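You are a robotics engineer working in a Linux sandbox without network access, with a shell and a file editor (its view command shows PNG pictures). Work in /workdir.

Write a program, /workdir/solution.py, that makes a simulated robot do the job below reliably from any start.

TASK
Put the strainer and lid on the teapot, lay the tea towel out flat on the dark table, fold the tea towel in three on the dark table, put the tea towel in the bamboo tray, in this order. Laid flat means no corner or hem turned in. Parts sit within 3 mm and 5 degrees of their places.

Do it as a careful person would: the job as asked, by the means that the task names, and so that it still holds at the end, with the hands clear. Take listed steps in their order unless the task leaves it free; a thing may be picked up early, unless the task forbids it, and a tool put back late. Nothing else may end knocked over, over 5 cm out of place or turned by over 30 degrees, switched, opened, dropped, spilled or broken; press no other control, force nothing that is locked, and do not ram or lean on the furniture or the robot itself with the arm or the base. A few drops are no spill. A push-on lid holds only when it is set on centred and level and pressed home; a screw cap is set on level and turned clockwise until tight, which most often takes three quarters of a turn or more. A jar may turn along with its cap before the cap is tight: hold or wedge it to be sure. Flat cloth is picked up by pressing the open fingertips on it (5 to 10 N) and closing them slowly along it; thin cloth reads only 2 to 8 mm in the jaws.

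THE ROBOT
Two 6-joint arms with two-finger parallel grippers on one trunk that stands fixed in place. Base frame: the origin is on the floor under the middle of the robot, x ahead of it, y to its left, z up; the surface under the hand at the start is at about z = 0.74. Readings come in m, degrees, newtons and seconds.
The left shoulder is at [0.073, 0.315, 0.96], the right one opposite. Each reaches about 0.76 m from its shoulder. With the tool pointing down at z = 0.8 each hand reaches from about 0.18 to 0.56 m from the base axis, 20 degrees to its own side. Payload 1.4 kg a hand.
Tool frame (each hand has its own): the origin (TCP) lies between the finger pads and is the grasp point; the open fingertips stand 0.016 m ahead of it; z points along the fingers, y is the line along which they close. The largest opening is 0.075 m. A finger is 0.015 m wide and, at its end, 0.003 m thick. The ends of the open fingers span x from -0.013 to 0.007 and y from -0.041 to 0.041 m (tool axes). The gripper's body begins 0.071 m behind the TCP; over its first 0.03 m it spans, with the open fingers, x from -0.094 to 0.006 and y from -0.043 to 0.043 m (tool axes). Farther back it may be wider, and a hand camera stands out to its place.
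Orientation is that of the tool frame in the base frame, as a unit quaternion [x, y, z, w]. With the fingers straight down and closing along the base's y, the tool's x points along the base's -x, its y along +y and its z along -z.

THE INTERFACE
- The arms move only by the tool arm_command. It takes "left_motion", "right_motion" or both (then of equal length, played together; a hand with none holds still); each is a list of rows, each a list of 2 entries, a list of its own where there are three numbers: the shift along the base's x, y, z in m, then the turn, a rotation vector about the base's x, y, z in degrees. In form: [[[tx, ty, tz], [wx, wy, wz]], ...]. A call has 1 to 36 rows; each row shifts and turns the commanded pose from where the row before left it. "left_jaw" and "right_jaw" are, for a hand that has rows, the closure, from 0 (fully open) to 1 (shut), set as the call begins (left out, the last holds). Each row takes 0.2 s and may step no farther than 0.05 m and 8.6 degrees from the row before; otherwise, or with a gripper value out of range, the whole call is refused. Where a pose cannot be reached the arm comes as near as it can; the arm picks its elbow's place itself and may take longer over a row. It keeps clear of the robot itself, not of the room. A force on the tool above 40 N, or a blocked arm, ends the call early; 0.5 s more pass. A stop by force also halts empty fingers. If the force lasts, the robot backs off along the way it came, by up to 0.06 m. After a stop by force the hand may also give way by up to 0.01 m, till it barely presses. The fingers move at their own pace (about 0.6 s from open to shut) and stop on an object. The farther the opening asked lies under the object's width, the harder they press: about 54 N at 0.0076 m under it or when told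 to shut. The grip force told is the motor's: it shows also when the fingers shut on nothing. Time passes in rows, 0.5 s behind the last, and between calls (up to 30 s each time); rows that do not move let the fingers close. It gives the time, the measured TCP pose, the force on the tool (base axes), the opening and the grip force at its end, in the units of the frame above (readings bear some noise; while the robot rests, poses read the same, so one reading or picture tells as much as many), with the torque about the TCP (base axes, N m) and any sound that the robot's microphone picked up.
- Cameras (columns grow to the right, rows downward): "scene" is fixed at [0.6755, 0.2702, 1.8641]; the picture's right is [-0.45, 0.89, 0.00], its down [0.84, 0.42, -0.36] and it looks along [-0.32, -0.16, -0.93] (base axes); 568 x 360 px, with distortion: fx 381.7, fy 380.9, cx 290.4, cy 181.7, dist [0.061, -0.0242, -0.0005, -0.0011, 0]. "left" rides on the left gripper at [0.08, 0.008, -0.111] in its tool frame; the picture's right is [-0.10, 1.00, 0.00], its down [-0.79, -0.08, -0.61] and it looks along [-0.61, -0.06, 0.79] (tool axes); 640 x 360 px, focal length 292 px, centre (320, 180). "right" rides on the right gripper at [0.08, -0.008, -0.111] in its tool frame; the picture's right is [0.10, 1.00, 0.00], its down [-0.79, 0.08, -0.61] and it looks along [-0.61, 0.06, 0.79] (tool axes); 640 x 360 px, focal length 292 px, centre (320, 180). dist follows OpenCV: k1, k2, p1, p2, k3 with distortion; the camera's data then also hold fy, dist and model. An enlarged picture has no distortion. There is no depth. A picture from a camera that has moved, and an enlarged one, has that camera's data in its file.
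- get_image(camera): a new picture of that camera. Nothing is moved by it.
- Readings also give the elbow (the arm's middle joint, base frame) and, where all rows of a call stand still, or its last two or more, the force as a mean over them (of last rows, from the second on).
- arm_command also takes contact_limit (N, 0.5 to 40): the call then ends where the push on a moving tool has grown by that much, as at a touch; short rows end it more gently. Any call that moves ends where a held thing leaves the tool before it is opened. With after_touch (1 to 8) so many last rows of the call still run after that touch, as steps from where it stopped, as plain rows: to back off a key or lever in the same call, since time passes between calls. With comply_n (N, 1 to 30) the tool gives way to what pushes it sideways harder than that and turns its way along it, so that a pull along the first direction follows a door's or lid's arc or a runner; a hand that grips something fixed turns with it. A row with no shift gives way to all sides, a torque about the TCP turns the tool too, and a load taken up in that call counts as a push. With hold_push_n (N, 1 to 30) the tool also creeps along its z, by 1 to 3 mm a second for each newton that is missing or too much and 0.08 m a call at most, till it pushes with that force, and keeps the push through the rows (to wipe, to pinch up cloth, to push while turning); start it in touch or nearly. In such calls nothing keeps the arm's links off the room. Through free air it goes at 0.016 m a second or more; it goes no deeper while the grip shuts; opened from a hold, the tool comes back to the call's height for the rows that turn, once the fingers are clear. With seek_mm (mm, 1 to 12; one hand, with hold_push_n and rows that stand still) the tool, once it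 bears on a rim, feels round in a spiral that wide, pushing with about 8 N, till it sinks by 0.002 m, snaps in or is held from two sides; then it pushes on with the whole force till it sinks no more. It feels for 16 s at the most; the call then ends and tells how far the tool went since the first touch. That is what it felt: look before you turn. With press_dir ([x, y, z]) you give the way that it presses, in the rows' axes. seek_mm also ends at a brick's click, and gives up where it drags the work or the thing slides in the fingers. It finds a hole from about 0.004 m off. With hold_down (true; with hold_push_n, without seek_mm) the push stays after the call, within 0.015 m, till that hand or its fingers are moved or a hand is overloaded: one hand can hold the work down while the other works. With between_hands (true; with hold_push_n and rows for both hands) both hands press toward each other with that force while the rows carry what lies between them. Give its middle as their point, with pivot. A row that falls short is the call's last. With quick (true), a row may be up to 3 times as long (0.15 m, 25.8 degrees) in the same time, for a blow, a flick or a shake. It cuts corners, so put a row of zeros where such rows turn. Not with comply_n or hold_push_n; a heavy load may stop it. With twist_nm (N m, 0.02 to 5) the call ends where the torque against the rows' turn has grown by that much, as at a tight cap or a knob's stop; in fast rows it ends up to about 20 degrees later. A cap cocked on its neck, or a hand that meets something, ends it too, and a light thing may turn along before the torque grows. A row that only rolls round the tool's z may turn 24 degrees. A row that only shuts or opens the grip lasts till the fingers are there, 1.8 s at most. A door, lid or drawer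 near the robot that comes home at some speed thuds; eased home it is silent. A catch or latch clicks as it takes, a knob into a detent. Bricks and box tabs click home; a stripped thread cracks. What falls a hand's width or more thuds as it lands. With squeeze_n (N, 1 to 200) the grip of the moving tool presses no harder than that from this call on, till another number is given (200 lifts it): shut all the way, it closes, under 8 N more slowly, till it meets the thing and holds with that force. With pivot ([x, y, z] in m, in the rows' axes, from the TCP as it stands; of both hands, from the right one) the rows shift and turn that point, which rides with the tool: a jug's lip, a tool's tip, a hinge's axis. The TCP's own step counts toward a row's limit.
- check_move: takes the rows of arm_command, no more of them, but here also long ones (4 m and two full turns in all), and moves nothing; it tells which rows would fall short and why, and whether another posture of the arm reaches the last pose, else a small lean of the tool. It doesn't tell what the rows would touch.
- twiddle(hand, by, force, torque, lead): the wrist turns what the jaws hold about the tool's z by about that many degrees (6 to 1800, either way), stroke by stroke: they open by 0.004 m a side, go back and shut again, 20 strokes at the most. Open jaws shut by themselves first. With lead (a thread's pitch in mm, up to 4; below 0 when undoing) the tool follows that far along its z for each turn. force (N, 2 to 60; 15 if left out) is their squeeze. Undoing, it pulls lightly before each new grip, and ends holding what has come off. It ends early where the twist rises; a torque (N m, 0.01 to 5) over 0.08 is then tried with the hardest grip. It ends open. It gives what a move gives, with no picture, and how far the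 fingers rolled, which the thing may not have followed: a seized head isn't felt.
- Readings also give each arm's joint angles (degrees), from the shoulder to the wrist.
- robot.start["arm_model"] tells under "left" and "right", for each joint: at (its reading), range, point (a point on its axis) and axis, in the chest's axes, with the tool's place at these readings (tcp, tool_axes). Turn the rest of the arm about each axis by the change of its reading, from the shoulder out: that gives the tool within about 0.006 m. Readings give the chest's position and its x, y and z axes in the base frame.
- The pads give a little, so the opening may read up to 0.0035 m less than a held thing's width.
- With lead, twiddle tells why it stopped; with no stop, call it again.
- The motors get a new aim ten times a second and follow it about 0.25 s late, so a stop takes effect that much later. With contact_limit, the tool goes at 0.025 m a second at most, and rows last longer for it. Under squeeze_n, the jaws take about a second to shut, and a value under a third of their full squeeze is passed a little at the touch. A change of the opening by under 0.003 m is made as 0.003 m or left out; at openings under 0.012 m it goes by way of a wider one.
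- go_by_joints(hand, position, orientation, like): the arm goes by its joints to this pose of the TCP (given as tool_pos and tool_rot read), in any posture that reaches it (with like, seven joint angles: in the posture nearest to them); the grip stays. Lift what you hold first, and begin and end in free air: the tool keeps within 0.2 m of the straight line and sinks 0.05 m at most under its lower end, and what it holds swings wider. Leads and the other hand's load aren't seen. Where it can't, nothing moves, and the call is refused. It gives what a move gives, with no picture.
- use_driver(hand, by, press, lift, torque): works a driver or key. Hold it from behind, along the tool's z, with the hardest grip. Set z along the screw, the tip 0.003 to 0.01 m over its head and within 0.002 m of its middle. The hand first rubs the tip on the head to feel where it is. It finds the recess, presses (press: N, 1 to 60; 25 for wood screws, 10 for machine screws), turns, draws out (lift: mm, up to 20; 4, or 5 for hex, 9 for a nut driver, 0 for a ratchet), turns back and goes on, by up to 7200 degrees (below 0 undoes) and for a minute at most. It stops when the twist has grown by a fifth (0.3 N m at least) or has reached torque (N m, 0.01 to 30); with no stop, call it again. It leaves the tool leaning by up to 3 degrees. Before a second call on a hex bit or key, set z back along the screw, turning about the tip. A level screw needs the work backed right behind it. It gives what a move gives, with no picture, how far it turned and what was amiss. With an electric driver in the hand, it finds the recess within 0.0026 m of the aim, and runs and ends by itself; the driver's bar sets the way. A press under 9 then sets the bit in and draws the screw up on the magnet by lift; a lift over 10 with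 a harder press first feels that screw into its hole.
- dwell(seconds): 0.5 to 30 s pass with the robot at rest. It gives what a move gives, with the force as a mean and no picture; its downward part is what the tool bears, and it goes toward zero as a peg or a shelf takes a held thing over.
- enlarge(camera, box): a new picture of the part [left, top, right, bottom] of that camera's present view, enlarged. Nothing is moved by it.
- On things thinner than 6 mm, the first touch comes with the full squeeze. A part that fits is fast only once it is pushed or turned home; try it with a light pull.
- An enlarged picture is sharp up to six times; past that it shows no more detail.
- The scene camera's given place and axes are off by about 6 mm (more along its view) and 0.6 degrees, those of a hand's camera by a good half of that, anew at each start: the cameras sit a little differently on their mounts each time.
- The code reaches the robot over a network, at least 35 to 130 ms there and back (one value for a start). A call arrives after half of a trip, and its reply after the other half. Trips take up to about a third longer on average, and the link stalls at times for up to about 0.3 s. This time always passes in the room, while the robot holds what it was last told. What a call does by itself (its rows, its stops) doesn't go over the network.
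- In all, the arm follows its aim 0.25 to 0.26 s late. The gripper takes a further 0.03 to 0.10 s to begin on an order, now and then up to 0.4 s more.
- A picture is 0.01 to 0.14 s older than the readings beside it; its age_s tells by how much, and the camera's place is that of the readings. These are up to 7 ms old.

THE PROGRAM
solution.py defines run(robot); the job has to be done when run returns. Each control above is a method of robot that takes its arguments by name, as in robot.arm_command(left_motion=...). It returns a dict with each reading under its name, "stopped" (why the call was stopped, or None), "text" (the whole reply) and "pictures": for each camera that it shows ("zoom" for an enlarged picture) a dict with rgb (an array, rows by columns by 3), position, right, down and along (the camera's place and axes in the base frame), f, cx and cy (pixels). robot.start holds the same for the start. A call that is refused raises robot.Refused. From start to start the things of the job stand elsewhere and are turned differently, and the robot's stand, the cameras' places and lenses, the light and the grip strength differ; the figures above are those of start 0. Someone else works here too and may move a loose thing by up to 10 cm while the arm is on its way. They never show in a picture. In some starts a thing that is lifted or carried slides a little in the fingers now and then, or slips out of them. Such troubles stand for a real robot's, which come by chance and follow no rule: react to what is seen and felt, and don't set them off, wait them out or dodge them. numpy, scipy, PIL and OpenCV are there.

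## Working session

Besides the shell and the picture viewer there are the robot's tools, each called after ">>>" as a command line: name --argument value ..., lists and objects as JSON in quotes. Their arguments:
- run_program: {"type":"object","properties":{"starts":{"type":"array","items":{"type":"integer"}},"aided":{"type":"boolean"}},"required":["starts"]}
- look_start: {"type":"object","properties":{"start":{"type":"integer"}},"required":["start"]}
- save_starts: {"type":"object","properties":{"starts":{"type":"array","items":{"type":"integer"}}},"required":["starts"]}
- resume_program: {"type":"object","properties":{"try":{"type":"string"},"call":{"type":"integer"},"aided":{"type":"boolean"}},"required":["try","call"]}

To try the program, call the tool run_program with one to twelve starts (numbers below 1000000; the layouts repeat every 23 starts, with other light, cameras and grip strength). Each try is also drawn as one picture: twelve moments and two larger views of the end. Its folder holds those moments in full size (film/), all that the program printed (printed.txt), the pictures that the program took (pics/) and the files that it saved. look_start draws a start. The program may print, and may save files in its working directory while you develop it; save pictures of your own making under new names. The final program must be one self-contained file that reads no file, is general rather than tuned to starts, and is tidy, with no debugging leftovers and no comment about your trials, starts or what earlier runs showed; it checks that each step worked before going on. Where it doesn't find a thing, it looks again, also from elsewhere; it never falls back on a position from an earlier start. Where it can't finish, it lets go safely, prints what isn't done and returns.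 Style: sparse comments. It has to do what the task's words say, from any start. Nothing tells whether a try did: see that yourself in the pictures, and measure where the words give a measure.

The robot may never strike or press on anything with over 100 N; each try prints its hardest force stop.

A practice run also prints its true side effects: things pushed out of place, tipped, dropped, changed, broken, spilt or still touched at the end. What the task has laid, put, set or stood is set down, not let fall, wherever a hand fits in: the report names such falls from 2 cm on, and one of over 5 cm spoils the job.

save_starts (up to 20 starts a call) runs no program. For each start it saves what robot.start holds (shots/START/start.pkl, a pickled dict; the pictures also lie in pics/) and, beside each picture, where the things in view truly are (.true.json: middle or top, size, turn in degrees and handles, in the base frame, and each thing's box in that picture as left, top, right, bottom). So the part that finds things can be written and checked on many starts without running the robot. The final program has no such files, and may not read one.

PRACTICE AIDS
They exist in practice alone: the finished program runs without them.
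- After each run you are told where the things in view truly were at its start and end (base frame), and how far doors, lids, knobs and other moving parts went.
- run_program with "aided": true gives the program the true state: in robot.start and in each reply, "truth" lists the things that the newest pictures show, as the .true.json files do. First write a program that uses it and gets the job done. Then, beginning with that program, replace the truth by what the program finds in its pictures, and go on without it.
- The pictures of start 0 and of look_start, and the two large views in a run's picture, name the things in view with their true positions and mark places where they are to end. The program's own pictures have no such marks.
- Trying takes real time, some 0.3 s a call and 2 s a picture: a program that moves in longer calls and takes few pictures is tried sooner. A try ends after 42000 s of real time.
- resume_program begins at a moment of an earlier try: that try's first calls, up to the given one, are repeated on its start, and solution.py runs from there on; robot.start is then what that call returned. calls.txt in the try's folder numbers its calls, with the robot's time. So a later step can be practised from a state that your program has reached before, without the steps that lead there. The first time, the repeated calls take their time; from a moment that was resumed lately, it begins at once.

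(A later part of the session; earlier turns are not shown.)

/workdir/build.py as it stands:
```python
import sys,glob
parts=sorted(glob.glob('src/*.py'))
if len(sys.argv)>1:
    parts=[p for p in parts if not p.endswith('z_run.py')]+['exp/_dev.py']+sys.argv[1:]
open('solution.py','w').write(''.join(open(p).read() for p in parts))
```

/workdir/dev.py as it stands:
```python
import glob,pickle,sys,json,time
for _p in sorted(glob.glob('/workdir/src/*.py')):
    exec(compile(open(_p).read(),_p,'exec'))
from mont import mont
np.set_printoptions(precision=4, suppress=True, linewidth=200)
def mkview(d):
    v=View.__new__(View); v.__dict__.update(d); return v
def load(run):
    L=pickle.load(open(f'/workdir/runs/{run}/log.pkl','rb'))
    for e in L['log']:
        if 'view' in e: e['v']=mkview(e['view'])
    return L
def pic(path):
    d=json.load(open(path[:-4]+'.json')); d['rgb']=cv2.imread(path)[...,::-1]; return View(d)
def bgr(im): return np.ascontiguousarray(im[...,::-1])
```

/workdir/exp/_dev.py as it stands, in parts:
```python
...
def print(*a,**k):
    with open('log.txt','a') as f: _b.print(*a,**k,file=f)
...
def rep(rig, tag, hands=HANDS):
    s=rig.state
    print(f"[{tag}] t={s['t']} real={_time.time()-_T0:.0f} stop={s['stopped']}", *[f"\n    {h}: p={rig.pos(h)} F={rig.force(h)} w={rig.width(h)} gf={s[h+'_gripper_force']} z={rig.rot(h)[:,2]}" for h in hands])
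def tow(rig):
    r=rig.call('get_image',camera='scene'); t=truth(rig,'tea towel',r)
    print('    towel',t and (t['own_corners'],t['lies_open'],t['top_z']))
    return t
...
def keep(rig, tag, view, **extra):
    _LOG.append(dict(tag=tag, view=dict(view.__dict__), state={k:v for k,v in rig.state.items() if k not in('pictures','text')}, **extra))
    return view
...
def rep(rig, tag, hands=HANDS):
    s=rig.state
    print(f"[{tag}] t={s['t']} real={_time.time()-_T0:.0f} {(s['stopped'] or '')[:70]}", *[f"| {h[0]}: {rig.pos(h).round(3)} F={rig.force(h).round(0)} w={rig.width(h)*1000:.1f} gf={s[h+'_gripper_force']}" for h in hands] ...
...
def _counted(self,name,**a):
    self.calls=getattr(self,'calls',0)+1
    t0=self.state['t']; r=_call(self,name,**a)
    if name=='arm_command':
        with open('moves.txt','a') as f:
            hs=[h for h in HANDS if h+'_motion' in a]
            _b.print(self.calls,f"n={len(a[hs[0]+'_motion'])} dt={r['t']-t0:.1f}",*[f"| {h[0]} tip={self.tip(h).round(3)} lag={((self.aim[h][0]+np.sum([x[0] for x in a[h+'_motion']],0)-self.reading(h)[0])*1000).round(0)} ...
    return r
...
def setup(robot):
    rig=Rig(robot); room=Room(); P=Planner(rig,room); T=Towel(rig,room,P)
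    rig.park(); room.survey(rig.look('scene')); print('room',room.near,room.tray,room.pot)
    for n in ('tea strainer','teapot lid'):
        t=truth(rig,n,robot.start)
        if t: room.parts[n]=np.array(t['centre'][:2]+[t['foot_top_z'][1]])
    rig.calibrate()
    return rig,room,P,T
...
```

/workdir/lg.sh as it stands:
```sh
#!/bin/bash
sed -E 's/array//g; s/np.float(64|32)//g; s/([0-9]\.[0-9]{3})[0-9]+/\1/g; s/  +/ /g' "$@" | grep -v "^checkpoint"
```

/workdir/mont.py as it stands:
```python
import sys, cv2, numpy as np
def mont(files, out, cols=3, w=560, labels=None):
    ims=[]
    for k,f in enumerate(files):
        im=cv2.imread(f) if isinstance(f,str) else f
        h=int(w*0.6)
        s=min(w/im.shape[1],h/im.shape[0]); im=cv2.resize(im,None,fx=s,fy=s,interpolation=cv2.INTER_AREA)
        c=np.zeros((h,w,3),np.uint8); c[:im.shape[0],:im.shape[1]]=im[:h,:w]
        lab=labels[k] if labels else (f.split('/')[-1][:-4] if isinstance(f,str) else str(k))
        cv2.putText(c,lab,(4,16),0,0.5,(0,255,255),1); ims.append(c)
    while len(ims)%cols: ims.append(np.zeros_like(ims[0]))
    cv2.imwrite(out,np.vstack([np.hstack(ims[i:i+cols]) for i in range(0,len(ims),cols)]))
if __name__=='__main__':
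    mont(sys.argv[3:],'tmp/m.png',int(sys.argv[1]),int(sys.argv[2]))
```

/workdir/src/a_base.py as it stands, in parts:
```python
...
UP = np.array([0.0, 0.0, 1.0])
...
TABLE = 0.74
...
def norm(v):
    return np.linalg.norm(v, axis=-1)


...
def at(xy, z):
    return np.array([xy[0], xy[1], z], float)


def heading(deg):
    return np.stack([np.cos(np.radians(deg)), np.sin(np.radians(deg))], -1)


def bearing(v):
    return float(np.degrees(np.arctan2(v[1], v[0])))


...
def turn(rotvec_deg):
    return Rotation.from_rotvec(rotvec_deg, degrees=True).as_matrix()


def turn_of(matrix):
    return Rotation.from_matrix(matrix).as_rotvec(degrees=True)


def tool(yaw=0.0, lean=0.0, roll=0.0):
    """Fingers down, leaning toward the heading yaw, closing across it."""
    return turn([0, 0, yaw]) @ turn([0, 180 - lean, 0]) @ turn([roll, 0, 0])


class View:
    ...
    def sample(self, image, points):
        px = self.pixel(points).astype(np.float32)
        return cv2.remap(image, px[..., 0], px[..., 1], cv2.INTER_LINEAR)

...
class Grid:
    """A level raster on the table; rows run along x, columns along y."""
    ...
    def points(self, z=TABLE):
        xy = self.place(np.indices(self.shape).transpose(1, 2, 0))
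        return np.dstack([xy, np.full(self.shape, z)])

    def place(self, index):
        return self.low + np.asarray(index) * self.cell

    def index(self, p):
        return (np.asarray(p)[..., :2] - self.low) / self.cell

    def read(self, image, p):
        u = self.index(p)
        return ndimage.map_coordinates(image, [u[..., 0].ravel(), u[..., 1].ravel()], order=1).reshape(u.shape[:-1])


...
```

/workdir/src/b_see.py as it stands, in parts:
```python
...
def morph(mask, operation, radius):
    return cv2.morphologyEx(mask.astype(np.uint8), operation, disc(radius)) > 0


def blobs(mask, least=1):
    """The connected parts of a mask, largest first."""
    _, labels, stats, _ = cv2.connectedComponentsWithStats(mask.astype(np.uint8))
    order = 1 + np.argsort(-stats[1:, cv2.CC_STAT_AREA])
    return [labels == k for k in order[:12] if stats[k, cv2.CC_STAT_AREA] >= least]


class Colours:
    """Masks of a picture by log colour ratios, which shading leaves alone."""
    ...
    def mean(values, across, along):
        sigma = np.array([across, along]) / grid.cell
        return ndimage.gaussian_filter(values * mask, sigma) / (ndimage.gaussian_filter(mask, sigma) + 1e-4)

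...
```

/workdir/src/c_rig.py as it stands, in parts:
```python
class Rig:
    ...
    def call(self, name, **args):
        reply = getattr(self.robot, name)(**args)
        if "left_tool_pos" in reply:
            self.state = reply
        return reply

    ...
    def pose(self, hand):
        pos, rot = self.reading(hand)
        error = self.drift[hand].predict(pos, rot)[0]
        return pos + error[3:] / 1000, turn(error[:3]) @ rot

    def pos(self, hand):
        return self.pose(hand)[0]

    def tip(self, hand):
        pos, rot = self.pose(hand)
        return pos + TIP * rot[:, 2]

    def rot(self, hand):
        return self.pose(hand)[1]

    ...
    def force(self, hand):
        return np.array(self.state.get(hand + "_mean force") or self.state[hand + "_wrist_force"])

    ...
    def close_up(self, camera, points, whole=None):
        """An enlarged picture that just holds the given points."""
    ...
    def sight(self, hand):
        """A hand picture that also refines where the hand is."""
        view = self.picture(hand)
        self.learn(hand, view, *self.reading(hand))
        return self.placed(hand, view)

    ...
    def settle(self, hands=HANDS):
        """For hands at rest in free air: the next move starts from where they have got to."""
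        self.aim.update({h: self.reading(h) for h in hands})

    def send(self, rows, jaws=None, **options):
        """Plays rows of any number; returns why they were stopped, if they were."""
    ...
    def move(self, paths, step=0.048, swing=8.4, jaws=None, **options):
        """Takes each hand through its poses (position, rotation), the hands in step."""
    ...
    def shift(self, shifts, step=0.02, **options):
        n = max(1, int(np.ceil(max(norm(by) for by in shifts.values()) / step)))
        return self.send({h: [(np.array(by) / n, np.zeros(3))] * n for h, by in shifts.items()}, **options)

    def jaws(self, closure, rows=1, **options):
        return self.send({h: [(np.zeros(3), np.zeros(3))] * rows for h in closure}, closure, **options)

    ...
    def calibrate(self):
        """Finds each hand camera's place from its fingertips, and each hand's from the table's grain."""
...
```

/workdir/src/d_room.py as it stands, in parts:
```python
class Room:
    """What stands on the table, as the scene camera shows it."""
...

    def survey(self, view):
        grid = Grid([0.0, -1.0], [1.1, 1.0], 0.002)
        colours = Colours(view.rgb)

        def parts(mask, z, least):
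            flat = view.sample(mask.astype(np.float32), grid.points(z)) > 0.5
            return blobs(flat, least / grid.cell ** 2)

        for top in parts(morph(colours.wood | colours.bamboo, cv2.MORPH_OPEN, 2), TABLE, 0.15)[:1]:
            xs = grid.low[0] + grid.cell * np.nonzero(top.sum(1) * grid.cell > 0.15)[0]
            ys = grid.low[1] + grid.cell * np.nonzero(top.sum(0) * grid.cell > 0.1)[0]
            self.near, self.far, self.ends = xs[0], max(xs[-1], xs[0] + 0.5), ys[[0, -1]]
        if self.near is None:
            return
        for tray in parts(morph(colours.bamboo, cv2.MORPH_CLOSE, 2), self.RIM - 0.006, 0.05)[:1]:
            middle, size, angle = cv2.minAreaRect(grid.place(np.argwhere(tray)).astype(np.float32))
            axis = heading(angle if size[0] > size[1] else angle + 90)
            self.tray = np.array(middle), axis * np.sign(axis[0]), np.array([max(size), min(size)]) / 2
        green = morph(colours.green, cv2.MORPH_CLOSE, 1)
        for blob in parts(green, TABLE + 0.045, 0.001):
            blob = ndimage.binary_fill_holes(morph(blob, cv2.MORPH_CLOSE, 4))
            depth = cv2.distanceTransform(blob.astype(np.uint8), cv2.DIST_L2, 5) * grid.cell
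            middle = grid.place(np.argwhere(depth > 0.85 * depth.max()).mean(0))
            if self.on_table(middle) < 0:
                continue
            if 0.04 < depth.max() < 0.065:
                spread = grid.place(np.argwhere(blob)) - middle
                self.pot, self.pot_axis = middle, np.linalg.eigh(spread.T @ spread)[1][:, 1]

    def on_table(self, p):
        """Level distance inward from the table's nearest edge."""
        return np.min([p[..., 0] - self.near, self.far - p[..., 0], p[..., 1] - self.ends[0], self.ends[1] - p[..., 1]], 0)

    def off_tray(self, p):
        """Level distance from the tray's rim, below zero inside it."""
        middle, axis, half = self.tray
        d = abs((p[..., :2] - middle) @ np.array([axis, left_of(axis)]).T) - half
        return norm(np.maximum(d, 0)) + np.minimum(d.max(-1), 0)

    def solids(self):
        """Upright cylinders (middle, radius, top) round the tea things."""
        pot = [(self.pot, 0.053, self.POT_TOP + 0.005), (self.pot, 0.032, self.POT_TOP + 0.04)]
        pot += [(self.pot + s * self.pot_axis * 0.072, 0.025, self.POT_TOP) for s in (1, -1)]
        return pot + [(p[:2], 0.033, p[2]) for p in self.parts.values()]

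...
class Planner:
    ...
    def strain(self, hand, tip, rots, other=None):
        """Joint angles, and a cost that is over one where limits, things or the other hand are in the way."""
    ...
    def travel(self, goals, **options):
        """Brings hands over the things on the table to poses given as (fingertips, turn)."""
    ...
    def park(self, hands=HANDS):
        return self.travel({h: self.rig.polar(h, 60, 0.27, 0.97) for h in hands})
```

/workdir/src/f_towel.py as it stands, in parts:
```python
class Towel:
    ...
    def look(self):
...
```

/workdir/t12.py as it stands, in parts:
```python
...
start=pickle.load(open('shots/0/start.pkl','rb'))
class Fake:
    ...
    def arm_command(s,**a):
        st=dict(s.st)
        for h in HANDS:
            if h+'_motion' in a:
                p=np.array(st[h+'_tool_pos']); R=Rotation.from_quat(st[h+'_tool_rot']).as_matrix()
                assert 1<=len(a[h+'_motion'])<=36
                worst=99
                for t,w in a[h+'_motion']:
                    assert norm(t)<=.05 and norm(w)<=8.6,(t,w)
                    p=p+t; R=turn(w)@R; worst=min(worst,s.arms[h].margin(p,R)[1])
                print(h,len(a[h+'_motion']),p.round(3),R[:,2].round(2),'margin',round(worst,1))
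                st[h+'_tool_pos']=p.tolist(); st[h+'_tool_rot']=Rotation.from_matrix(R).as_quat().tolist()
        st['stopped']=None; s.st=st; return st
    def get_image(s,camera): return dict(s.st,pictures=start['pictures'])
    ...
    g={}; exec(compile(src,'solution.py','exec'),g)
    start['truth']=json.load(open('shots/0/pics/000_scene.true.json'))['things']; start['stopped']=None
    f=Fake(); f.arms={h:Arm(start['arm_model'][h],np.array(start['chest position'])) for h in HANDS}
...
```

View /workdir/tmp/m.png

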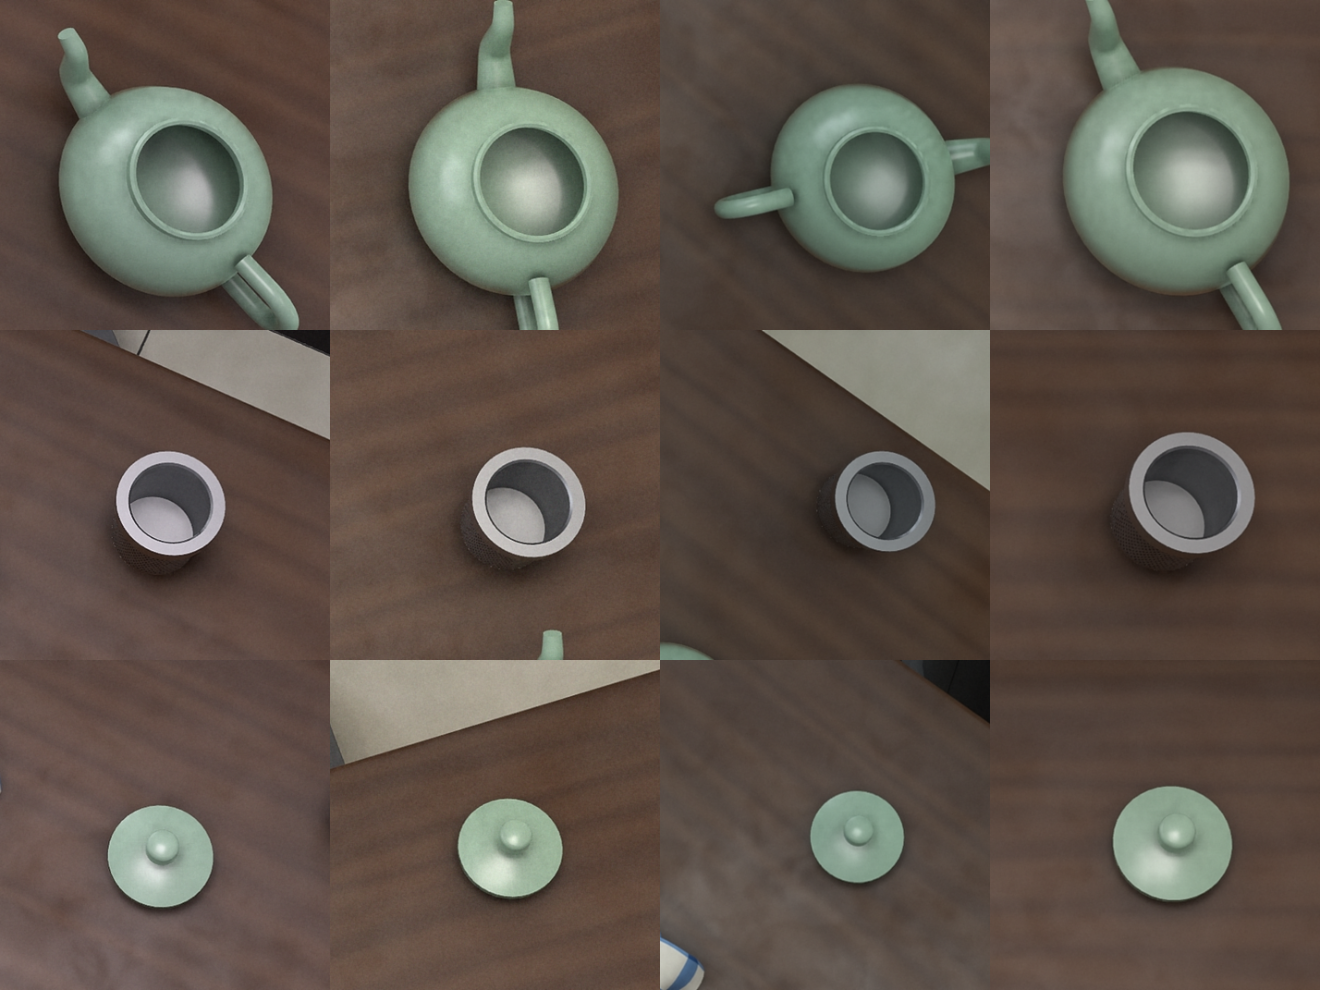

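```bash
cd /workdir && cat > t20.py <<'EOF'
from dev import *
ims=[]
for s in map(int,sys.argv[1:]):
    v=pic(f'shots/{s}/pics/000_scene.png'); c=Colours(v.rgb)
    G=Grid([0.0,-1.0],[1.1,1.0],0.004)
    im=bgr(v.sample(v.rgb,G.points())).copy()
    m=v.sample(morph(c.wood|c.bamboo,cv2.MORPH_OPEN,2).astype(np.float32),G.points())>.5
    im2=im.copy(); im2[m]=(0,0,255)
    ims.append(np.hstack([im[::-1,::-1],im2[::-1,::-1]]))
cv2.imwrite('tmp/m.png',np.vstack(ims))
EOF
python3 t20.py 22 24 32
cat > t21.py <<'EOF'
from dev import *
import os
for s in range(40):
    v=pic(f'shots/{s}/pics/000_scene.png'); T={t['name']:t for t in json.load(open(f'shots/{s}/pics/000_scene.true.json'))['things']}
    r=Room(); r.survey(v); tb=T['dark table']
    print(s,tb['yaw'],tb['size'],'near err',None if r.near is None else round(r.near-(tb['top'][0]-.29),3),'far',None if r.near is None else round(r.far-(tb['top'][0]+.29),3),'pot',None if r.pot is None else (r.pot-T['teapot']['centre'][:2]).round(3),'tray',None if r.tray is None or 'bamboo tray' not in T else ((r.tray[0]-T['bamboo tray']['centre'][:2]).round(3),r.tray[2].round(3),T['bamboo tray']['yaw']))
EOF
python3 t21.py | ./lg.sh
```

```text
0 -90.0 [1.28, 0.58] near err -0.001 far 0.027 pot [ 0.01 -0.008] tray (([0.019, 0.001]), ([0.183, 0.117]), -90.0)
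1 -90.0 [1.28, 0.58] near err -0.011 far 0.015 pot [ 0.005 -0.003] tray (([0.006, 0.001]), ([0.186, 0.117]), -90.0)
2 -90.0 [1.28, 0.58] near err -0.015 far 0.009 pot [-0.003 0.005] tray (([-0.002, 0. ]), ([0.19 , 0.122]), -90.0)
3 -90.0 [1.28, 0.58] near err -0.013 far -0.035 pot [ 0.002 -0.001] tray (([0.004, 0.006]), ([0.184, 0.116]), -90.0)Traceback (most recent call last):
  File "/workdir/t21.py", line 5, in <module>
    r=Room(); r.survey(v); tb=T['dark table']
                              ~^^^^^^^^^^^^^^
KeyError: 'dark table'
```

View /workdir/tmp/m.png

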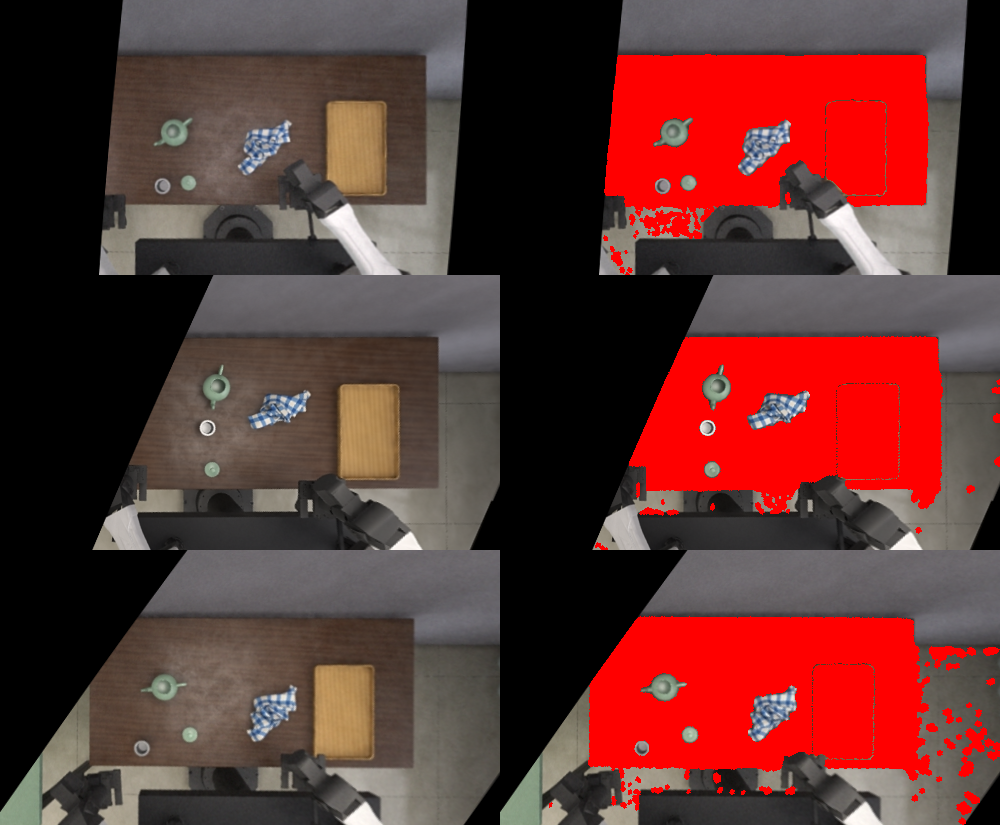

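```bash
cd /workdir && python3 - <<'EOF'
s=open('src/d_room.py').read()
a=s.index("    def survey(self, view):"); b=s.index("    def on_table(self, p):")
new='''    def survey(self, view):
        """Finds the table, the tray and the tea things; what is hidden keeps its last place."""
        grid = Grid([0.0, -1.0], [1.1, 1.0], 0.002)
        colours = Colours(view.rgb)

        def flat(image, z):
            return view.sample(image.astype(np.float32), grid.points(z))

        def parts(mask, z, least):
            return blobs(flat(mask, z) > 0.5, least / grid.cell ** 2)

        core = morph(colours.wood, cv2.MORPH_OPEN, 8)
        if not core.any():
            return []
        warm, leafy = np.median(colours.warm[core]), np.median(colours.leafy[core])
        for top in parts(morph(colours.wood & (colours.leafy < leafy + 0.035) | colours.bamboo, cv2.MORPH_OPEN, 2), TABLE, 0.15)[:1]:
            xs, ys = (grid.low[k] + grid.cell * np.nonzero(count > share * count.max())[0]
                      for k, count, share in ((0, top.sum(1), 0.55), (1, top.sum(0), 0.4)))
            self.near, self.far, self.ends = xs[0], max(xs[-1], xs[0] + 0.5), ys[[0, -1]]
        if self.near is None:
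            return []
        seen = {}
        for tray in parts(morph(colours.bamboo, cv2.MORPH_CLOSE, 2), self.RIM - 0.006, 0.07)[:1]:
            middle, size, angle = cv2.minAreaRect(grid.place(np.argwhere(tray)).astype(np.float32))
            axis = heading(angle if size[0] > size[1] else angle + 90)
            seen["tray"], self.tray = middle, (np.array(middle), axis * np.sign(axis[0]), np.array([max(size), min(size)]) / 2)
        green = morph(colours.leafy > leafy + 0.11, cv2.MORPH_CLOSE, 1) & (colours.warm < warm - 0.12) & (colours.light > 3.2)
        for name, z, radii in (("pot", 0.045, (0.042, 0.065)), ("lid", 0.015, (0.02, 0.036))):
            for blob in parts(green, TABLE + z, 0.001):
                blob = ndimage.binary_fill_holes(morph(blob, cv2.MORPH_CLOSE, 4))
                depth = cv2.distanceTransform(blob.astype(np.uint8), cv2.DIST_L2, 5) * grid.cell
                if name == "lid" and "pot" in seen:
                    depth = depth * (norm(grid.points()[..., :2] - self.pot) > 0.07)
                middle = grid.place(np.argwhere(depth >= 0.85 * depth.max()).mean(0))
                if radii[0] < depth.max() < radii[1] and self.on_table(middle) > -0.01 and name not in seen:
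                    seen[name] = middle
                    if name == "pot":
                        spread = grid.place(np.argwhere(blob)) - middle
                        self.pot, self.pot_axis = middle, np.linalg.eigh(spread.T @ spread)[1][:, 1]
        grey = flat((colours.warm < warm - 0.15) & ~morph(green, cv2.MORPH_OPEN, 1), TABLE + 0.06)
        cloth = flat(morph(colours.blue, cv2.MORPH_OPEN, 1), TABLE + 0.06)
        r = norm(np.indices((45, 45)).T - 22) * grid.cell
        inner, outer = (np.float32(k / k.sum()) for k in ((r > 0.016) & (r < 0.028), (r > 0.033) & (r < 0.044)))
        score = cv2.filter2D(grey, -1, inner - outer) - 3 * cv2.filter2D(cloth, -1, inner)
        score[self.on_table(grid.points()) < -0.01] = 0
        if score.max() > 0.45:
            seen["strainer"] = grid.place(np.unravel_index(score.argmax(), score.shape))
        self.parts.update({name: at(seen[name], TABLE + top) for name, top in (("strainer", 0.06), ("lid", 0.035)) if name in seen})
        self.score = score
        return list(seen)

'''
open('src/d_room.py','w').write(s[:a]+new+s[b:])
EOF
cat > t21.py <<'EOF'
from dev import *
import os
for s in range(40):
    v=pic(f'shots/{s}/pics/000_scene.png'); T={t['name']:t for t in json.load(open(f'shots/{s}/pics/000_scene.true.json'))['things']}
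    r=Room(); t=time.time(); seen=r.survey(v); tb=T.get('dark table')
    e=lambda p,n:None if p is None or n not in T else ((p[:2]-T[n]['centre'][:2])*1000).round().astype(int).tolist()
    sc=r.score.copy(); i,j=np.unravel_index(sc.argmax(),sc.shape); m=sc.max(); sc[i-20:i+20,j-20:j+20]=0
    print(s,tb and (round(r.near-(tb['top'][0]-.29),3),round(r.far-(tb['top'][0]+.29),3)),'pot',e(r.pot,'teapot'),'lid',e(r.parts.get('lid'),'teapot lid'),'str',e(r.parts.get('strainer'),'tea strainer'),round(m,2),round(sc.max(),2),'tray',e(r.tray and r.tray[0],'bamboo tray'),round(time.time()-t,1))
EOF
python3 t21.py | ./lg.sh
```

```text
0 ((0.009), (0.019)) pot [10, -7] lid [15, -4] str [13, -6] 0.99 0.5 tray [19, 1] 0.4
1 ((-0.001), (0.005)) pot [5, -3] lid [5, 1] str [6, -3] 0.97 0.52 tray [6, 1] 0.4
2 ((-0.009), (0.007)) pot [-3, 5] lid [-1, 2] str [-4, 7] 0.94 0.48 tray [-2, 0] 0.4
3 ((-0.001), (-0.039)) pot [1, -2] lid [3, -1] str [2, -4] 1.0 0.5 tray [4, 6] 0.4
4 None pot [0, 5] lid [1, 6] str [-74, -589] 0.5 0.49 tray [3, 8] 0.4
5 ((0.015), (0.031)) pot [17, -25] lid [19, -20] str [18, -26] 0.87 0.51 tray [21, -22] 0.4
6 ((-0.001), (-0.035)) pot [1, -2] lid [4, 1] str [4, 0] 0.99 0.56 tray [5, 1] 0.3
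7 ((-0.007), (-0.019)) pot [-1, 0] lid [0, 2] str [0, 2] 0.96 0.49 tray None 0.4
8 ((0.003), (0.013)) pot [3, 1] lid [7, 1] str [6, -3] 1.0 0.49 tray None 0.4
9 ((-0.003), (0.015)) pot [3, -6] lid [3, -5] str [3, -7] 0.97 0.57 tray [6, -5] 0.3
10 ((-0.005), (-0.001)) pot [4, -5] lid [1, -3] str [5, -1] 0.95 0.53 tray [-5, -2] 0.4
11 ((-0.015), (-0.005)) pot [-6, 13] lid [-6, 13] str [-5, 15] 0.9 0.43 tray [-10, 9] 0.3
12 ((0.013), (0.017)) pot [14, -6] lid [16, -2] str [18, -4] 0.85 0.49 tray [15, 4] 0.4
13 ((0.001), (0.009)) pot [-2, -3] lid [3, -2] str [4, -6] 0.96 0.69 tray [4, 7] 0.4
14 ((-0.005), (0.009)) pot [1, 9] lid [1, 11] str [247, 357] 0.48 0.46 tray [2, 9] 0.4
15 ((0.001), (-0.053)) pot [7, 3] lid [4, 7] str [7, 6] 0.97 0.51 tray [3, 7] 0.5
16 ((0.009), (0.015)) pot [7, -9] lid [20, -5] str [9, -2] 0.61 0.5 tray [13, -8] 0.4
17 ((-0.019), (-0.013)) pot [-11, -7] lid [-13, -6] str [-12, -6] 0.98 0.49 tray None 0.4
18 ((0.009), (0.019)) pot [9, -11] lid [11, -6] str [13, -8] 0.9 0.51 tray [12, -5] 0.4
19 ((-0.001), (0.003)) pot [-7, 21] lid [-8, 19] str [-7, 18] 0.91 0.46 tray [1, 27] 0.3
20 ((0.001), (-0.039)) pot [5, 7] lid [2, 13] str [3, 8] 0.94 0.48 tray [5, 15] 0.4
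21 ((-0.001), (0.017)) pot [7, 1] lid [9, 4] str [8, 6] 0.84 0.5 tray [1, 2] 0.3
22 ((-0.011), (0.001)) pot [-9, -10] lid [-8, -7] str [-7, -10] 0.91 0.47 tray [-5, -7] 0.3
23 ((-0.003), (-0.013)) pot None lid [0, -8] str [-3, -10] 0.84 0.54 tray [4, -11] 0.4
24 ((-0.001), (0.023)) pot [8, 6] lid [6, 4] str [8, 3] 0.95 0.5 tray None 0.3
25 ((0.003), (0.013)) pot [4, 18] lid [6, 20] str [4, 17] 0.98 0.51 tray None 0.4
26 ((0.003), (0.023)) pot [9, -1] lid [10, 0] str [10, 0] 0.95 0.52 tray None 0.4
27 ((0.013), (0.015)) pot [9, 2] lid [14, 3] str [14, 2] 0.9 0.46 tray [14, 10] 0.4
28 ((-0.003), (0.005)) pot [1, -10] lid [1, -7] str [4, -10] 0.99 0.47 tray [-1, -5] 0.4
29 ((-0.007), (0.007)) pot [-2, -5] lid [-3, -1] str [-6, -2] 0.65 0.48 tray [0, -4] 0.3
30 ((-0.011), (-0.047)) pot [-4, 8] lid [-4, 9] str [-6, 12] 0.93 0.49 tray [-1, 3] 0.4
31 ((-0.005), (-0.023)) pot [1, -11] lid [2, -4] str [4, -9] 0.89 0.51 tray None 0.4
32 ((-0.013), (0.003)) pot [-5, -7] lid [-5, -6] str [-3, -7] 0.98 0.56 tray [-7, -6] 0.4
33 ((-0.009), (0.009)) pot [-5, -11] lid [-2, -6] str [-7, -11] 0.97 0.52 tray [6, -11] 0.4
34 ((0.011), (-0.047)) pot [18, 7] lid [17, 7] str [21, 5] 0.74 0.58 tray [14, 12] 0.3
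35 ((0.005), (0.009)) pot [9, -2] lid [7, 4] str [10, 0] 0.85 0.59 tray [3, 9] 0.4
36 ((-0.011), (-0.049)) pot [-5, 1] lid [-5, 2] str [-6, 2] 0.9 0.5 tray [-5, 2] 0.3
37 ((-0.005), (0.013)) pot [0, -1] lid [1, 1] str [215, -171] 0.6 0.53 tray [3, -3] 0.4
38 ((-0.003), (0.007)) pot [-3, 0] lid [0, 1] str [-1, 0] 0.97 0.5 tray [4, 1] 0.5
39 ((-0.049), (0.009)) pot None lid None str [37, 226] 0.55 0.53 tray [-3, 8] 0.3
```

```bash
cd /workdir && python3 mont.py 3 520 shots/{4,14,37,23,39,16}/pics/000_scene.png
```

```text
(no output)
```

View /workdir/tmp/m.png

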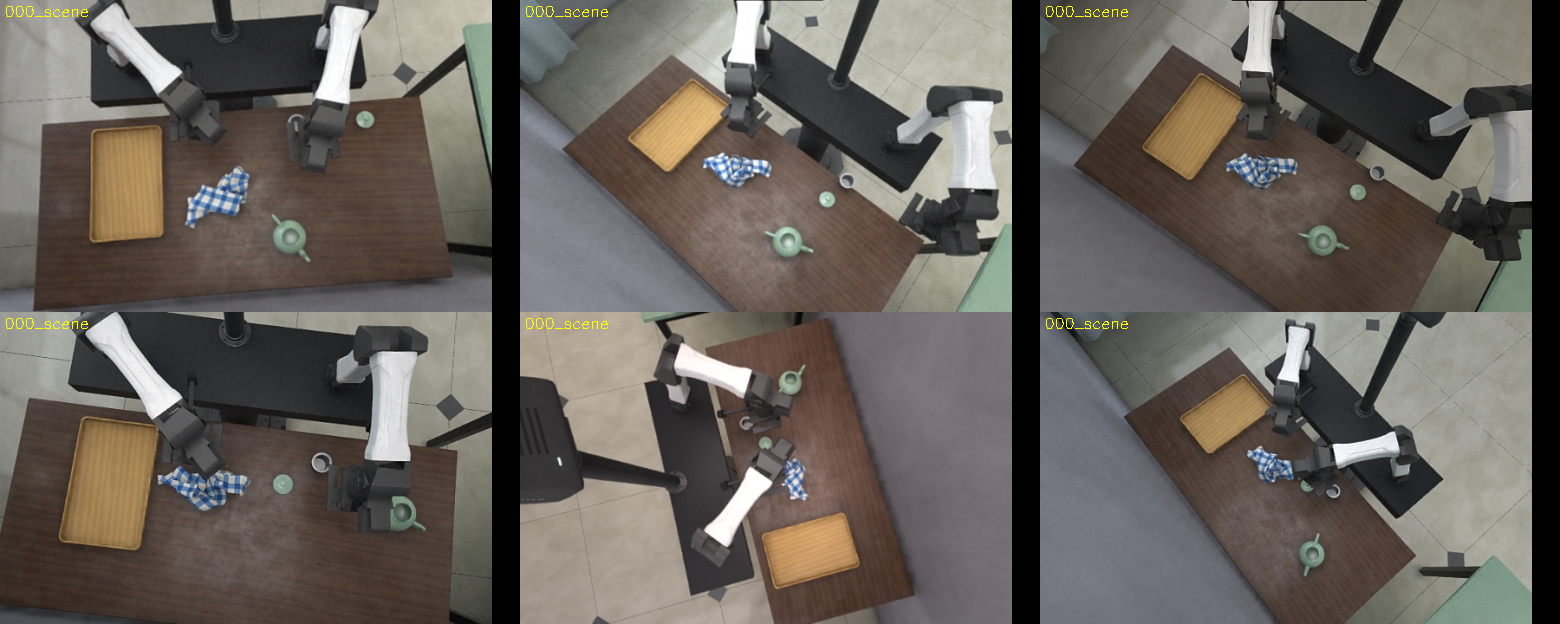

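```bash
cd /workdir && python3 - <<'EOF'
s=open('src/d_room.py').read()
s=s.replace('''        core = morph(colours.wood, cv2.MORPH_OPEN, 8)
        if not core.any():
            return []
        warm, leafy = np.median(colours.warm[core]), np.median(colours.leafy[core])
''','''        core = (flat(colours.wood, TABLE) > 0.99) & (abs(grid.points()[..., :2] - [0.53, 0]) < [0.2, 0.45]).all(-1)
        warm, leafy = (np.median(flat(image, TABLE)[core]) for image in (colours.warm, colours.leafy))
''')
a=s.index("        r = norm(np.indices((45, 45))"); b=s.index("        score[self.on_table")
s=s[:a]+'''        light = flat(np.log(view.rgb.mean(2) + 1), TABLE + 0.06)
        r = norm(np.indices((45, 45)).T - 22) * grid.cell

        def mean(image, low, high):
            ring = np.float32((r > low) & (r < high))
            return cv2.filter2D(image, -1, ring / ring.sum())

        flange = np.clip(mean(light, 0.023, 0.028) - mean(light, 0.014, 0.02), 0, 0.3) / 0.3
        score = mean(grey, 0.014, 0.028) * (0.5 + 0.5 * flange) - 0.4 * mean(grey, 0.033, 0.044) - 3 * mean(cloth, 0, 0.028)
'''+s[b:]
open('src/d_room.py','w').write(s)
EOF
python3 t21.py | ./lg.sh | awk '{$2="";$3=""; print}'; python3 -c "
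from dev import *
for s in range(40):
    v=pic(f'shots/{s}/pics/000_scene.png'); c=Colours(v.rgb); G=Grid([.33,-.45],[.73,.45],.004).points()
    print(s,v.pos.round(2),[round(float(np.median(v.sample(i,G))),2) for i in (c.warm,c.leafy,c.light)],end=' | ' if s%2==0 else '\n')
"
```

```text
0   pot [10, -7] lid [15, -4] str [13, -6] 1.0 0.66 tray [19, 1] 0.7
1   pot [5, -3] lid [5, 2] str [6, -3] 0.99 0.74 tray [6, 1] 0.7
2   pot [-3, 5] lid [-1, 2] str [-4, 7] 0.98 0.64 tray [-2, 0] 0.6
3   pot [1, -1] lid [3, 0] str [2, -4] 1.0 0.73 tray [4, 6] 0.6
4   [0, 5] lid [1, 6] str [2, 5] 0.71 0.69 tray [3, 8] 0.6
5   pot [17, -25] lid [19, -20] str [18, -26] 0.97 0.74 tray [21, -22] 0.6
6   pot [1, -2] lid [4, 1] str [4, 0] 1.0 0.75 tray [5, 1] 0.6
7   pot [-1, 0] lid [0, 3] str [0, 2] 0.99 0.65 tray None 0.6
8   pot [3, 1] lid [6, 1] str [6, -3] 0.99 0.47 tray None 0.6
9   pot [3, -6] lid [3, -5] str [3, -5] 1.0 0.63 tray [6, -5] 0.6
10   pot [5, -5] lid [1, -3] str [5, -1] 0.98 0.62 tray [-5, -2] 0.6
11   pot [-6, 13] lid [-7, 13] str [-5, 15] 0.97 0.65 tray [-10, 9] 0.5
12   pot [15, -6] lid [16, -1] str [18, -4] 0.96 0.65 tray [15, 4] 0.5
13   pot [-2, -3] lid [3, -2] str [4, -4] 0.99 0.78 tray [4, 7] 0.6
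14   pot [1, 9] lid [0, 12] str [3, 11] 0.77 0.69 tray [2, 9] 0.6
15   pot [7, 3] lid [4, 7] str [7, 6] 0.99 0.65 tray [3, 7] 0.7
16   pot [7, -9] lid [20, -4] str [9, -6] 0.85 0.61 tray [13, -8] 0.6
17   pot [-12, -7] lid [-13, -6] str [-14, -6] 1.0 0.72 tray None 0.6
18   pot [10, -11] lid [12, -6] str [13, -8] 0.99 0.74 tray [12, -5] 0.5
19   pot [-7, 21] lid [-8, 19] str [-7, 18] 0.97 0.7 tray [1, 27] 0.5
20   pot [5, 7] lid [2, 13] str [3, 8] 0.98 0.66 tray [5, 15] 0.6
21   pot [7, 1] lid [9, 4] str [8, 8] 0.92 0.68 tray [1, 2] 0.5
22   pot [-9, -10] lid [-8, -7] str [-7, -10] 0.99 0.69 tray [-5, -7] 0.5
23   pot None lid [0, -8] str [-3, -10] 0.94 0.71 tray [4, -11] 0.5
24   pot [8, 6] lid [6, 4] str [8, 3] 0.97 0.6 tray None 0.4
25   pot [4, 18] lid [6, 20] str [4, 17] 0.99 0.65 tray None 0.6
26   pot [9, -1] lid [11, 0] str [10, 0] 0.99 0.69 tray None 0.6
27   pot [9, 2] lid [13, 2] str [14, 2] 0.98 0.64 tray [14, 10] 0.6
28   pot [1, -10] lid [1, -7] str [4, -10] 1.0 0.64 tray [-1, -5] 0.5
29   pot [-3, -4] lid [-4, -2] str [-4, -4] 0.87 0.69 tray [0, -4] 0.5
30   pot [-4, 8] lid [-4, 9] str [-6, 12] 0.98 0.7 tray [-1, 3] 0.6
31   pot [2, -11] lid [2, -4] str [4, -9] 0.95 0.71 tray None 0.6
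32   pot [-6, -8] lid [-5, -6] str [-3, -7] 1.0 0.66 tray [-7, -6] 0.6
33   pot [-5, -11] lid [-2, -7] str [-7, -9] 0.93 0.67 tray [6, -11] 0.7
34   pot [18, 7] lid [17, 7] str [19, 7] 0.93 0.66 tray [14, 12] 0.5
35   pot [8, -2] lid [8, 4] str [8, 0] 0.98 0.68 tray [3, 9] 0.5
36   pot [-5, 0] lid [-4, 3] str [-6, 2] 0.98 0.62 tray [-5, 2] 0.5
37   pot [1, -1] lid [0, 1] str [1, -3] 0.78 0.63 tray [3, -3] 0.6
38   pot [-2, 0] lid [0, 1] str [-1, 0] 0.99 0.75 tray [4, 1] 0.7
39   pot [-6, 5] lid [-3, 11] str [-3, 10] 0.79 0.69 tray [-3, 8] 0.6
0 [0.68 0.27 1.86] [0.3, -0.06, 4.52] | 1 [ 0.64 -0.15  1.87] [0.35, -0.03, 4.44]
2 [0.57 0.13 1.84] [0.29, -0.02, 4.27] | 3 [ 0.62 -0.04  1.87] [0.33, -0.04, 4.34]
4 [0.58 0.04 1.89] [0.33, -0.03, 4.36] | 5 [0.27 0.02 1.9 ] [0.34, -0.03, 4.41]
6 [ 0.58 -0.04  1.88] [0.3, -0.03, 4.38] | 7 [0.71 0.09 1.87] [0.3, -0.05, 4.23]
8 [0.54 0.05 1.89] [0.31, -0.03, 4.51] | 9 [0.55 0.38 1.82] [0.31, -0.03, 4.42]
10 [0.62 0.05 1.88] [0.31, -0.04, 4.36] | 11 [0.72 0.3  2.15] [0.35, -0.03, 4.31]
12 [0.65 0.21 1.84] [0.25, -0.01, 4.63] | 13 [0.34 0.09 1.87] [0.36, -0.06, 4.37]
14 [0.64 0.22 1.84] [0.28, -0.03, 4.65] | 15 [ 0.72 -0.15  1.86] [0.33, -0.05, 4.31]
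16 [0.63 0.31 2.18] [0.26, -0.04, 4.36] | 17 [ 0.54 -0.05  1.9 ] [0.2, -0.04, 4.6]
18 [ 0.48 -0.06  1.9 ] [0.31, -0.05, 4.55] | 19 [0.59 0.49 2.15] [0.34, -0.04, 4.4]
20 [ 0.65 -0.24  1.87] [0.33, -0.02, 4.24] | 21 [ 0.52 -0.33  1.89] [0.42, -0.03, 4.27]
22 [0.41 0.14 1.88] [0.32, -0.05, 4.43] | 23 [0.48 0.1  1.92] [0.3, -0.03, 4.34]
24 [0.47 0.32 1.83] [0.33, -0.03, 4.39] | 25 [0.48 0.14 1.88] [0.29, -0.02, 4.54]
26 [0.17 0.07 2.24] [0.31, -0.03, 4.29] | 27 [0.62 0.27 1.85] [0.29, -0.03, 4.28]
28 [0.64 0.26 1.83] [0.31, -0.05, 4.37] | 29 [0.52 0.27 1.83] [0.32, -0.02, 4.32]
30 [0.77 0.01 1.85] [0.3, -0.05, 4.24] | 31 [ 0.74 -0.26  1.81] [0.37, -0.02, 4.29]
32 [0.55 0.29 1.85] [0.35, -0.03, 4.57] | 33 [ 0.48 -0.41  1.85] [0.4, -0.06, 4.27]
34 [0.68 0.04 1.83] [0.3, -0.04, 4.47] | 35 [ 0.37 -0.09  1.87] [0.33, -0.03, 4.46]
36 [ 0.59 -0.02  1.86] [0.31, -0.02, 4.38] | 37 [0.54 0.08 1.88] [0.34, -0.02, 4.35]
38 [ 0.52 -0.18  1.9 ] [0.24, -0.04, 4.36] | 39 [ 0.3  -0.16  1.9 ] [0.39, -0.06, 4.44]
```

```bash
cd /workdir && sed -i '/self.score = score/d' src/d_room.py && python3 - <<'EOF'
s=open('exp/_dev.py').read()
a=s.index("    for n in ('tea strainer','teapot lid'):"); b=s.index("    rig.calibrate()")
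s=s[:a]+"    print('parts',room.parts,room.near)\n"+s[b:]
open('exp/_dev.py','w').write(s)
s=open('t12.py').read()
s=s.replace("st['stopped']=None; s.st=st","st['stopped']=None; st['text']=''; s.st=st").replace("start['stopped']=None","start['stopped']=None; start['text']=''")
open('t12.py','w').write(s)
EOF
cat > exp/e13.py <<'EOF'
def tr(rig,tag):
    r=rig.call('get_image',camera='scene')
    print('   truth',tag,*[(t['name'][-4:],t['centre'],t['tilt']) for t in r['truth'] if t['name'] in('teapot','tea strainer','teapot lid')])
def trim(rig,h,pos,rot,n=4):
    for k in range(n):
        p,R=rig.pose(h); e=pos-p; w=turn_of(rot@R.T)
        print('      trim',(e*1000).round(1),w.round(1),rig.force(h).round(0))
        if norm(e)<.001 and norm(w)<1: break
        rig.send({h:[(e,w)]})
def zoom(rig,h,tag,pts):
    w=keep(rig,tag+'w',rig.look(h),pose=rig.pose(h))
    pts=np.array([p+d for p in pts for d in .04*np.array([[1,0,0],[-1,0,0],[0,1,0],[0,-1,0]])])
    keep(rig,tag,rig.close_up(h,pts,w),pose=rig.pose(h),truth=rig.state.get('truth'))
@guarded
def run(robot):
    rig,room,P,T=setup(robot); h='left'; P.park(['right'])
    mouth=at(room.pot,.816)
    for name,zc,zp,deep in (('strainer',.796,.820,.052),('lid',.767,.843,.012)):
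        c=at(room.parts.pop(name),zc); g=at(mouth,zp)
        sol=room.solids(); room.solids=lambda s=sol:[s[0]]+s[2:]
        def cost(p,dz):
            cs=[P.strain(h,p+z*UP+.007*P.level[...,2],P.level) for z in (0,dz)]
            return cs[0][1]+cs[1][1]+(cs[0][0][:,5]/200)**2
        A,B=cost(c,.05).reshape(72,8),cost(g,deep+.02).reshape(72,8)
        k=(A.min(0)+B.min(0)+(P.angles[:8,1]/60)**2).argmin()
        Ra,Rb=(P.level.reshape(72,8,3,3)[X[:,k].argmin(),k] for X in (A,B))
        print(name,'lean',P.angles[k,1],A[:,k].min(),B[:,k].min(),P.angles[A[:,k].argmin()*8,0],P.angles[B[:,k].argmin()*8,0])
        tcp=lambda p,R:p-.009*R[:,2]
        P.travel({h:(c+.05*UP+.007*Ra[:,2],Ra)},jaws={h:0}); rig.sight(h); zoom(rig,h,name+'A',[c])
        rig.move({h:[(tcp(c,Ra),Ra)]},step=.02); trim(rig,h,tcp(c,Ra),Ra); zoom(rig,h,name+'B',[c])
        rig.jaws({h:1},rows=3,squeeze_n=25); rep(rig,'grip',[h]); tr(rig,'grip'); zoom(rig,h,name+'C',[c])
        rig.settle([h]); rig.shift({h:.1*UP},step=.03); zoom(rig,h,name+'D',[rig.pos(h)]); tr(rig,'lift')
        if name=='lid':
            P.travel({h:(np.array([.33,.1,1.02]),turn([0,0,-40-bearing(-Ra[:2,0])])@Ra),'right':(np.array([.32,-.04,.95]),tool(70,65))}); w=keep(rig,'side',rig.look('right'))
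            keep(rig,'sidez',rig.close_up('right',rig.tip(h)+np.array([[.04,0,.03],[-.04,0,-.04]]),w)); P.park(['right'])
        P.travel({h:(g+(deep+.05)*UP+.007*Rb[:,2],Rb)}); rig.sight(h); zoom(rig,h,name+'E',[rig.pos(h),mouth])
        p=tcp(g+(deep+.008)*UP,Rb); rig.move({h:[(p,Rb)]},step=.02); trim(rig,h,p,Rb); zoom(rig,h,name+'F',[rig.pos(h),mouth]); tr(rig,'over')
        r=rig.call('arm_command',left_motion=[[[0,0,0],[0,0,0]]]*8,hold_push_n=8,seek_mm=8,press_dir=[0,0,-1]); print(r['text'][:420]); rep(rig,'seek',[h]); tr(rig,'seek')
        zoom(rig,h,name+'G',[rig.pos(h),mouth])
        rig.settle([h]); rig.jaws({h:0},rows=2); rig.shift({h:.05*UP},step=.025); zoom(rig,h,name+'H',[mouth+.01*UP]); tr(rig,'end')
        del room.solids
EOF
python3 build.py exp/e13.py && python3 t12.py 2>&1 | ./lg.sh | tail -5; python3 -c "
import pickle;s=pickle.load(open('shots/0/start.pkl','rb'));print(s['arm_model']['left']['range'])"
```

```text
 error = self.rig.drift[hand].predict(tip, tool(bearing(tip[:2] - arm.base), 20))[0]
 ~~~~~~~~^~~~~~~~~~
ValueError: operands could not be broadcast together with shapes (2,3) (2,) 

2.017
[[-148.0, 173.0], [-88.0, 118.0], [0.0, 0.0], [2.0, 175.0], [-88.0, 88.0], [2.0, 178.0], [-118.0, 118.0]]
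```

```bash
cd /workdir && sed -i 's/p+z\*UP+.007\*P.level\[...,2\]/p+(z-.006)*UP/' exp/e13.py && python3 build.py exp/e13.py && python3 t12.py 2>&1 | ./lg.sh | grep -v "trim\|truth" | cut -c1-200 | tail -42
```

```text
right 11 [ 0.17 -0.536 1. ] [-0. -0. -1.] margin 3.3
room 0.204 (([ 0.429, -0.309]), ([ 1., -0.]), ([0.183, 0.117])) [0.407 0.512]
parts {'strainer': ([0.296, 0.284, 0.8 ]), 'lid': ([0.368, 0.186, 0.775])} 0.204
left 7 [0.356 0.352 0.97 ] [-0. -0. -1.] margin 8.8
right 7 [ 0.356 -0.352 0.97 ] [ 0. -0. -1.] margin 8.8
left 3 [0.415 0.238 0.93 ] [-0. -0. -1.] margin 14.5
right 3 [ 0.415 -0.237 0.93 ] [ 0. -0. -1.] margin 14.5
left 3 [0.441 0.123 0.9 ] [-0. 0. -1.] margin 12.0
right 3 [ 0.441 -0.122 0.9 ] [ 0. -0. -1.] margin 12.0
right 12 [ 0.195 -0.534 0.986] [-0. -0. -1.] margin 10.5
strainer lean 0 2.108e-05 4.489e-05 -5 30
left 8 [0.296 0.284 0.855] [-0. 0. -1.] margin 13.8
left 3 [0.296 0.284 0.805] [ 0. 0. -1.] margin 45.3
left 3 [0.296 0.284 0.805] [ 0. 0. -1.] margin 45.3
 SHUT l z=0.789 F=-0 lean=0 open=75 w=75.0 
[grip] t=0.0 real=2 | l: [0.296 0.284 0.805] F=[-1. -1. -0.] w=75.0 gf=0.0
left 4 [0.296 0.284 0.905] [ 0. 0. -1.] margin 29.7
left 8 [0.407 0.513 0.931] [ 0. -0. -1.] margin 7.7
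left 3 [0.407 0.513 0.889] [ 0. -0. -1.] margin 11.0
left 8 [0.407 0.513 0.889] [ 0. -0. -1.] margin 17.2

[seek] t=0.0 real=2 | l: [0.407 0.513 0.889] F=[-1. -1. -0.] w=75.0 gf=0.0
left 2 [0.407 0.513 0.889] [ 0. -0. -1.] margin 17.2
left 2 [0.407 0.513 0.939] [ 0. -0. -1.] margin 5.7
lid lean 0 2.285e-06 4.489e-05 -20 30
left 11 [0.368 0.186 0.826] [ 0. 0. -1.] margin 12.2
left 3 [0.368 0.186 0.776] [ 0. 0. -1.] margin 44.1
left 3 [0.368 0.186 0.776] [ 0. 0. -1.] margin 50.4
 SHUT l z=0.760 F=-0 lean=0 open=75 w=75.0 
[grip] t=0.0 real=2 | l: [0.368 0.186 0.776] F=[-1. -1. -0.] w=75.0 gf=0.0
left 4 [0.368 0.186 0.876] [ 0. 0. -1.] margin 30.7
left 20 [0.33 0.1 1.036] [ 0. -0. -1.] margin -7.2
right 20 [ 0.315 -0.054 0.957] [ 0.31 0.85 -0.42] margin 10.5
right 19 [ 0.195 -0.534 0.986] [-0. 0. -1.] margin 10.5
left 14 [0.408 0.513 0.914] [ 0. 0. -1.] margin 0.0
left 3 [0.407 0.513 0.872] [-0. 0. -1.] margin 14.8
left 8 [0.407 0.513 0.872] [-0. 0. -1.] margin 20.6

[seek] t=0.0 real=3 | l: [0.407 0.513 0.872] F=[-1. -1. -0.] w=75.0 gf=0.0
left 2 [0.407 0.513 0.872] [-0. 0. -1.] margin 20.6
left 2 [0.407 0.513 0.922] [-0. 0. -1.] margin 9.9
2.726
```

```bash
cd /workdir && sed -i 's/np.array(\[.33,.1,1.02\])/np.array([.33,.1,.94])/; s/np.array(\[.32,-.04,.95\])/np.array([.32,-.04,.91])/' exp/e13.py && python3 build.py exp/e13.py && python3 t12.py 2>&1 | ./lg.sh | grep margin | sort -t' ' -k12 | awk '$NF<5'
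```

```text
left 11 [0.17 0.536 1. ] [-0. -0. -1.] margin 3.4
right 11 [ 0.17 -0.536 1. ] [-0. -0. -1.] margin 3.3
```

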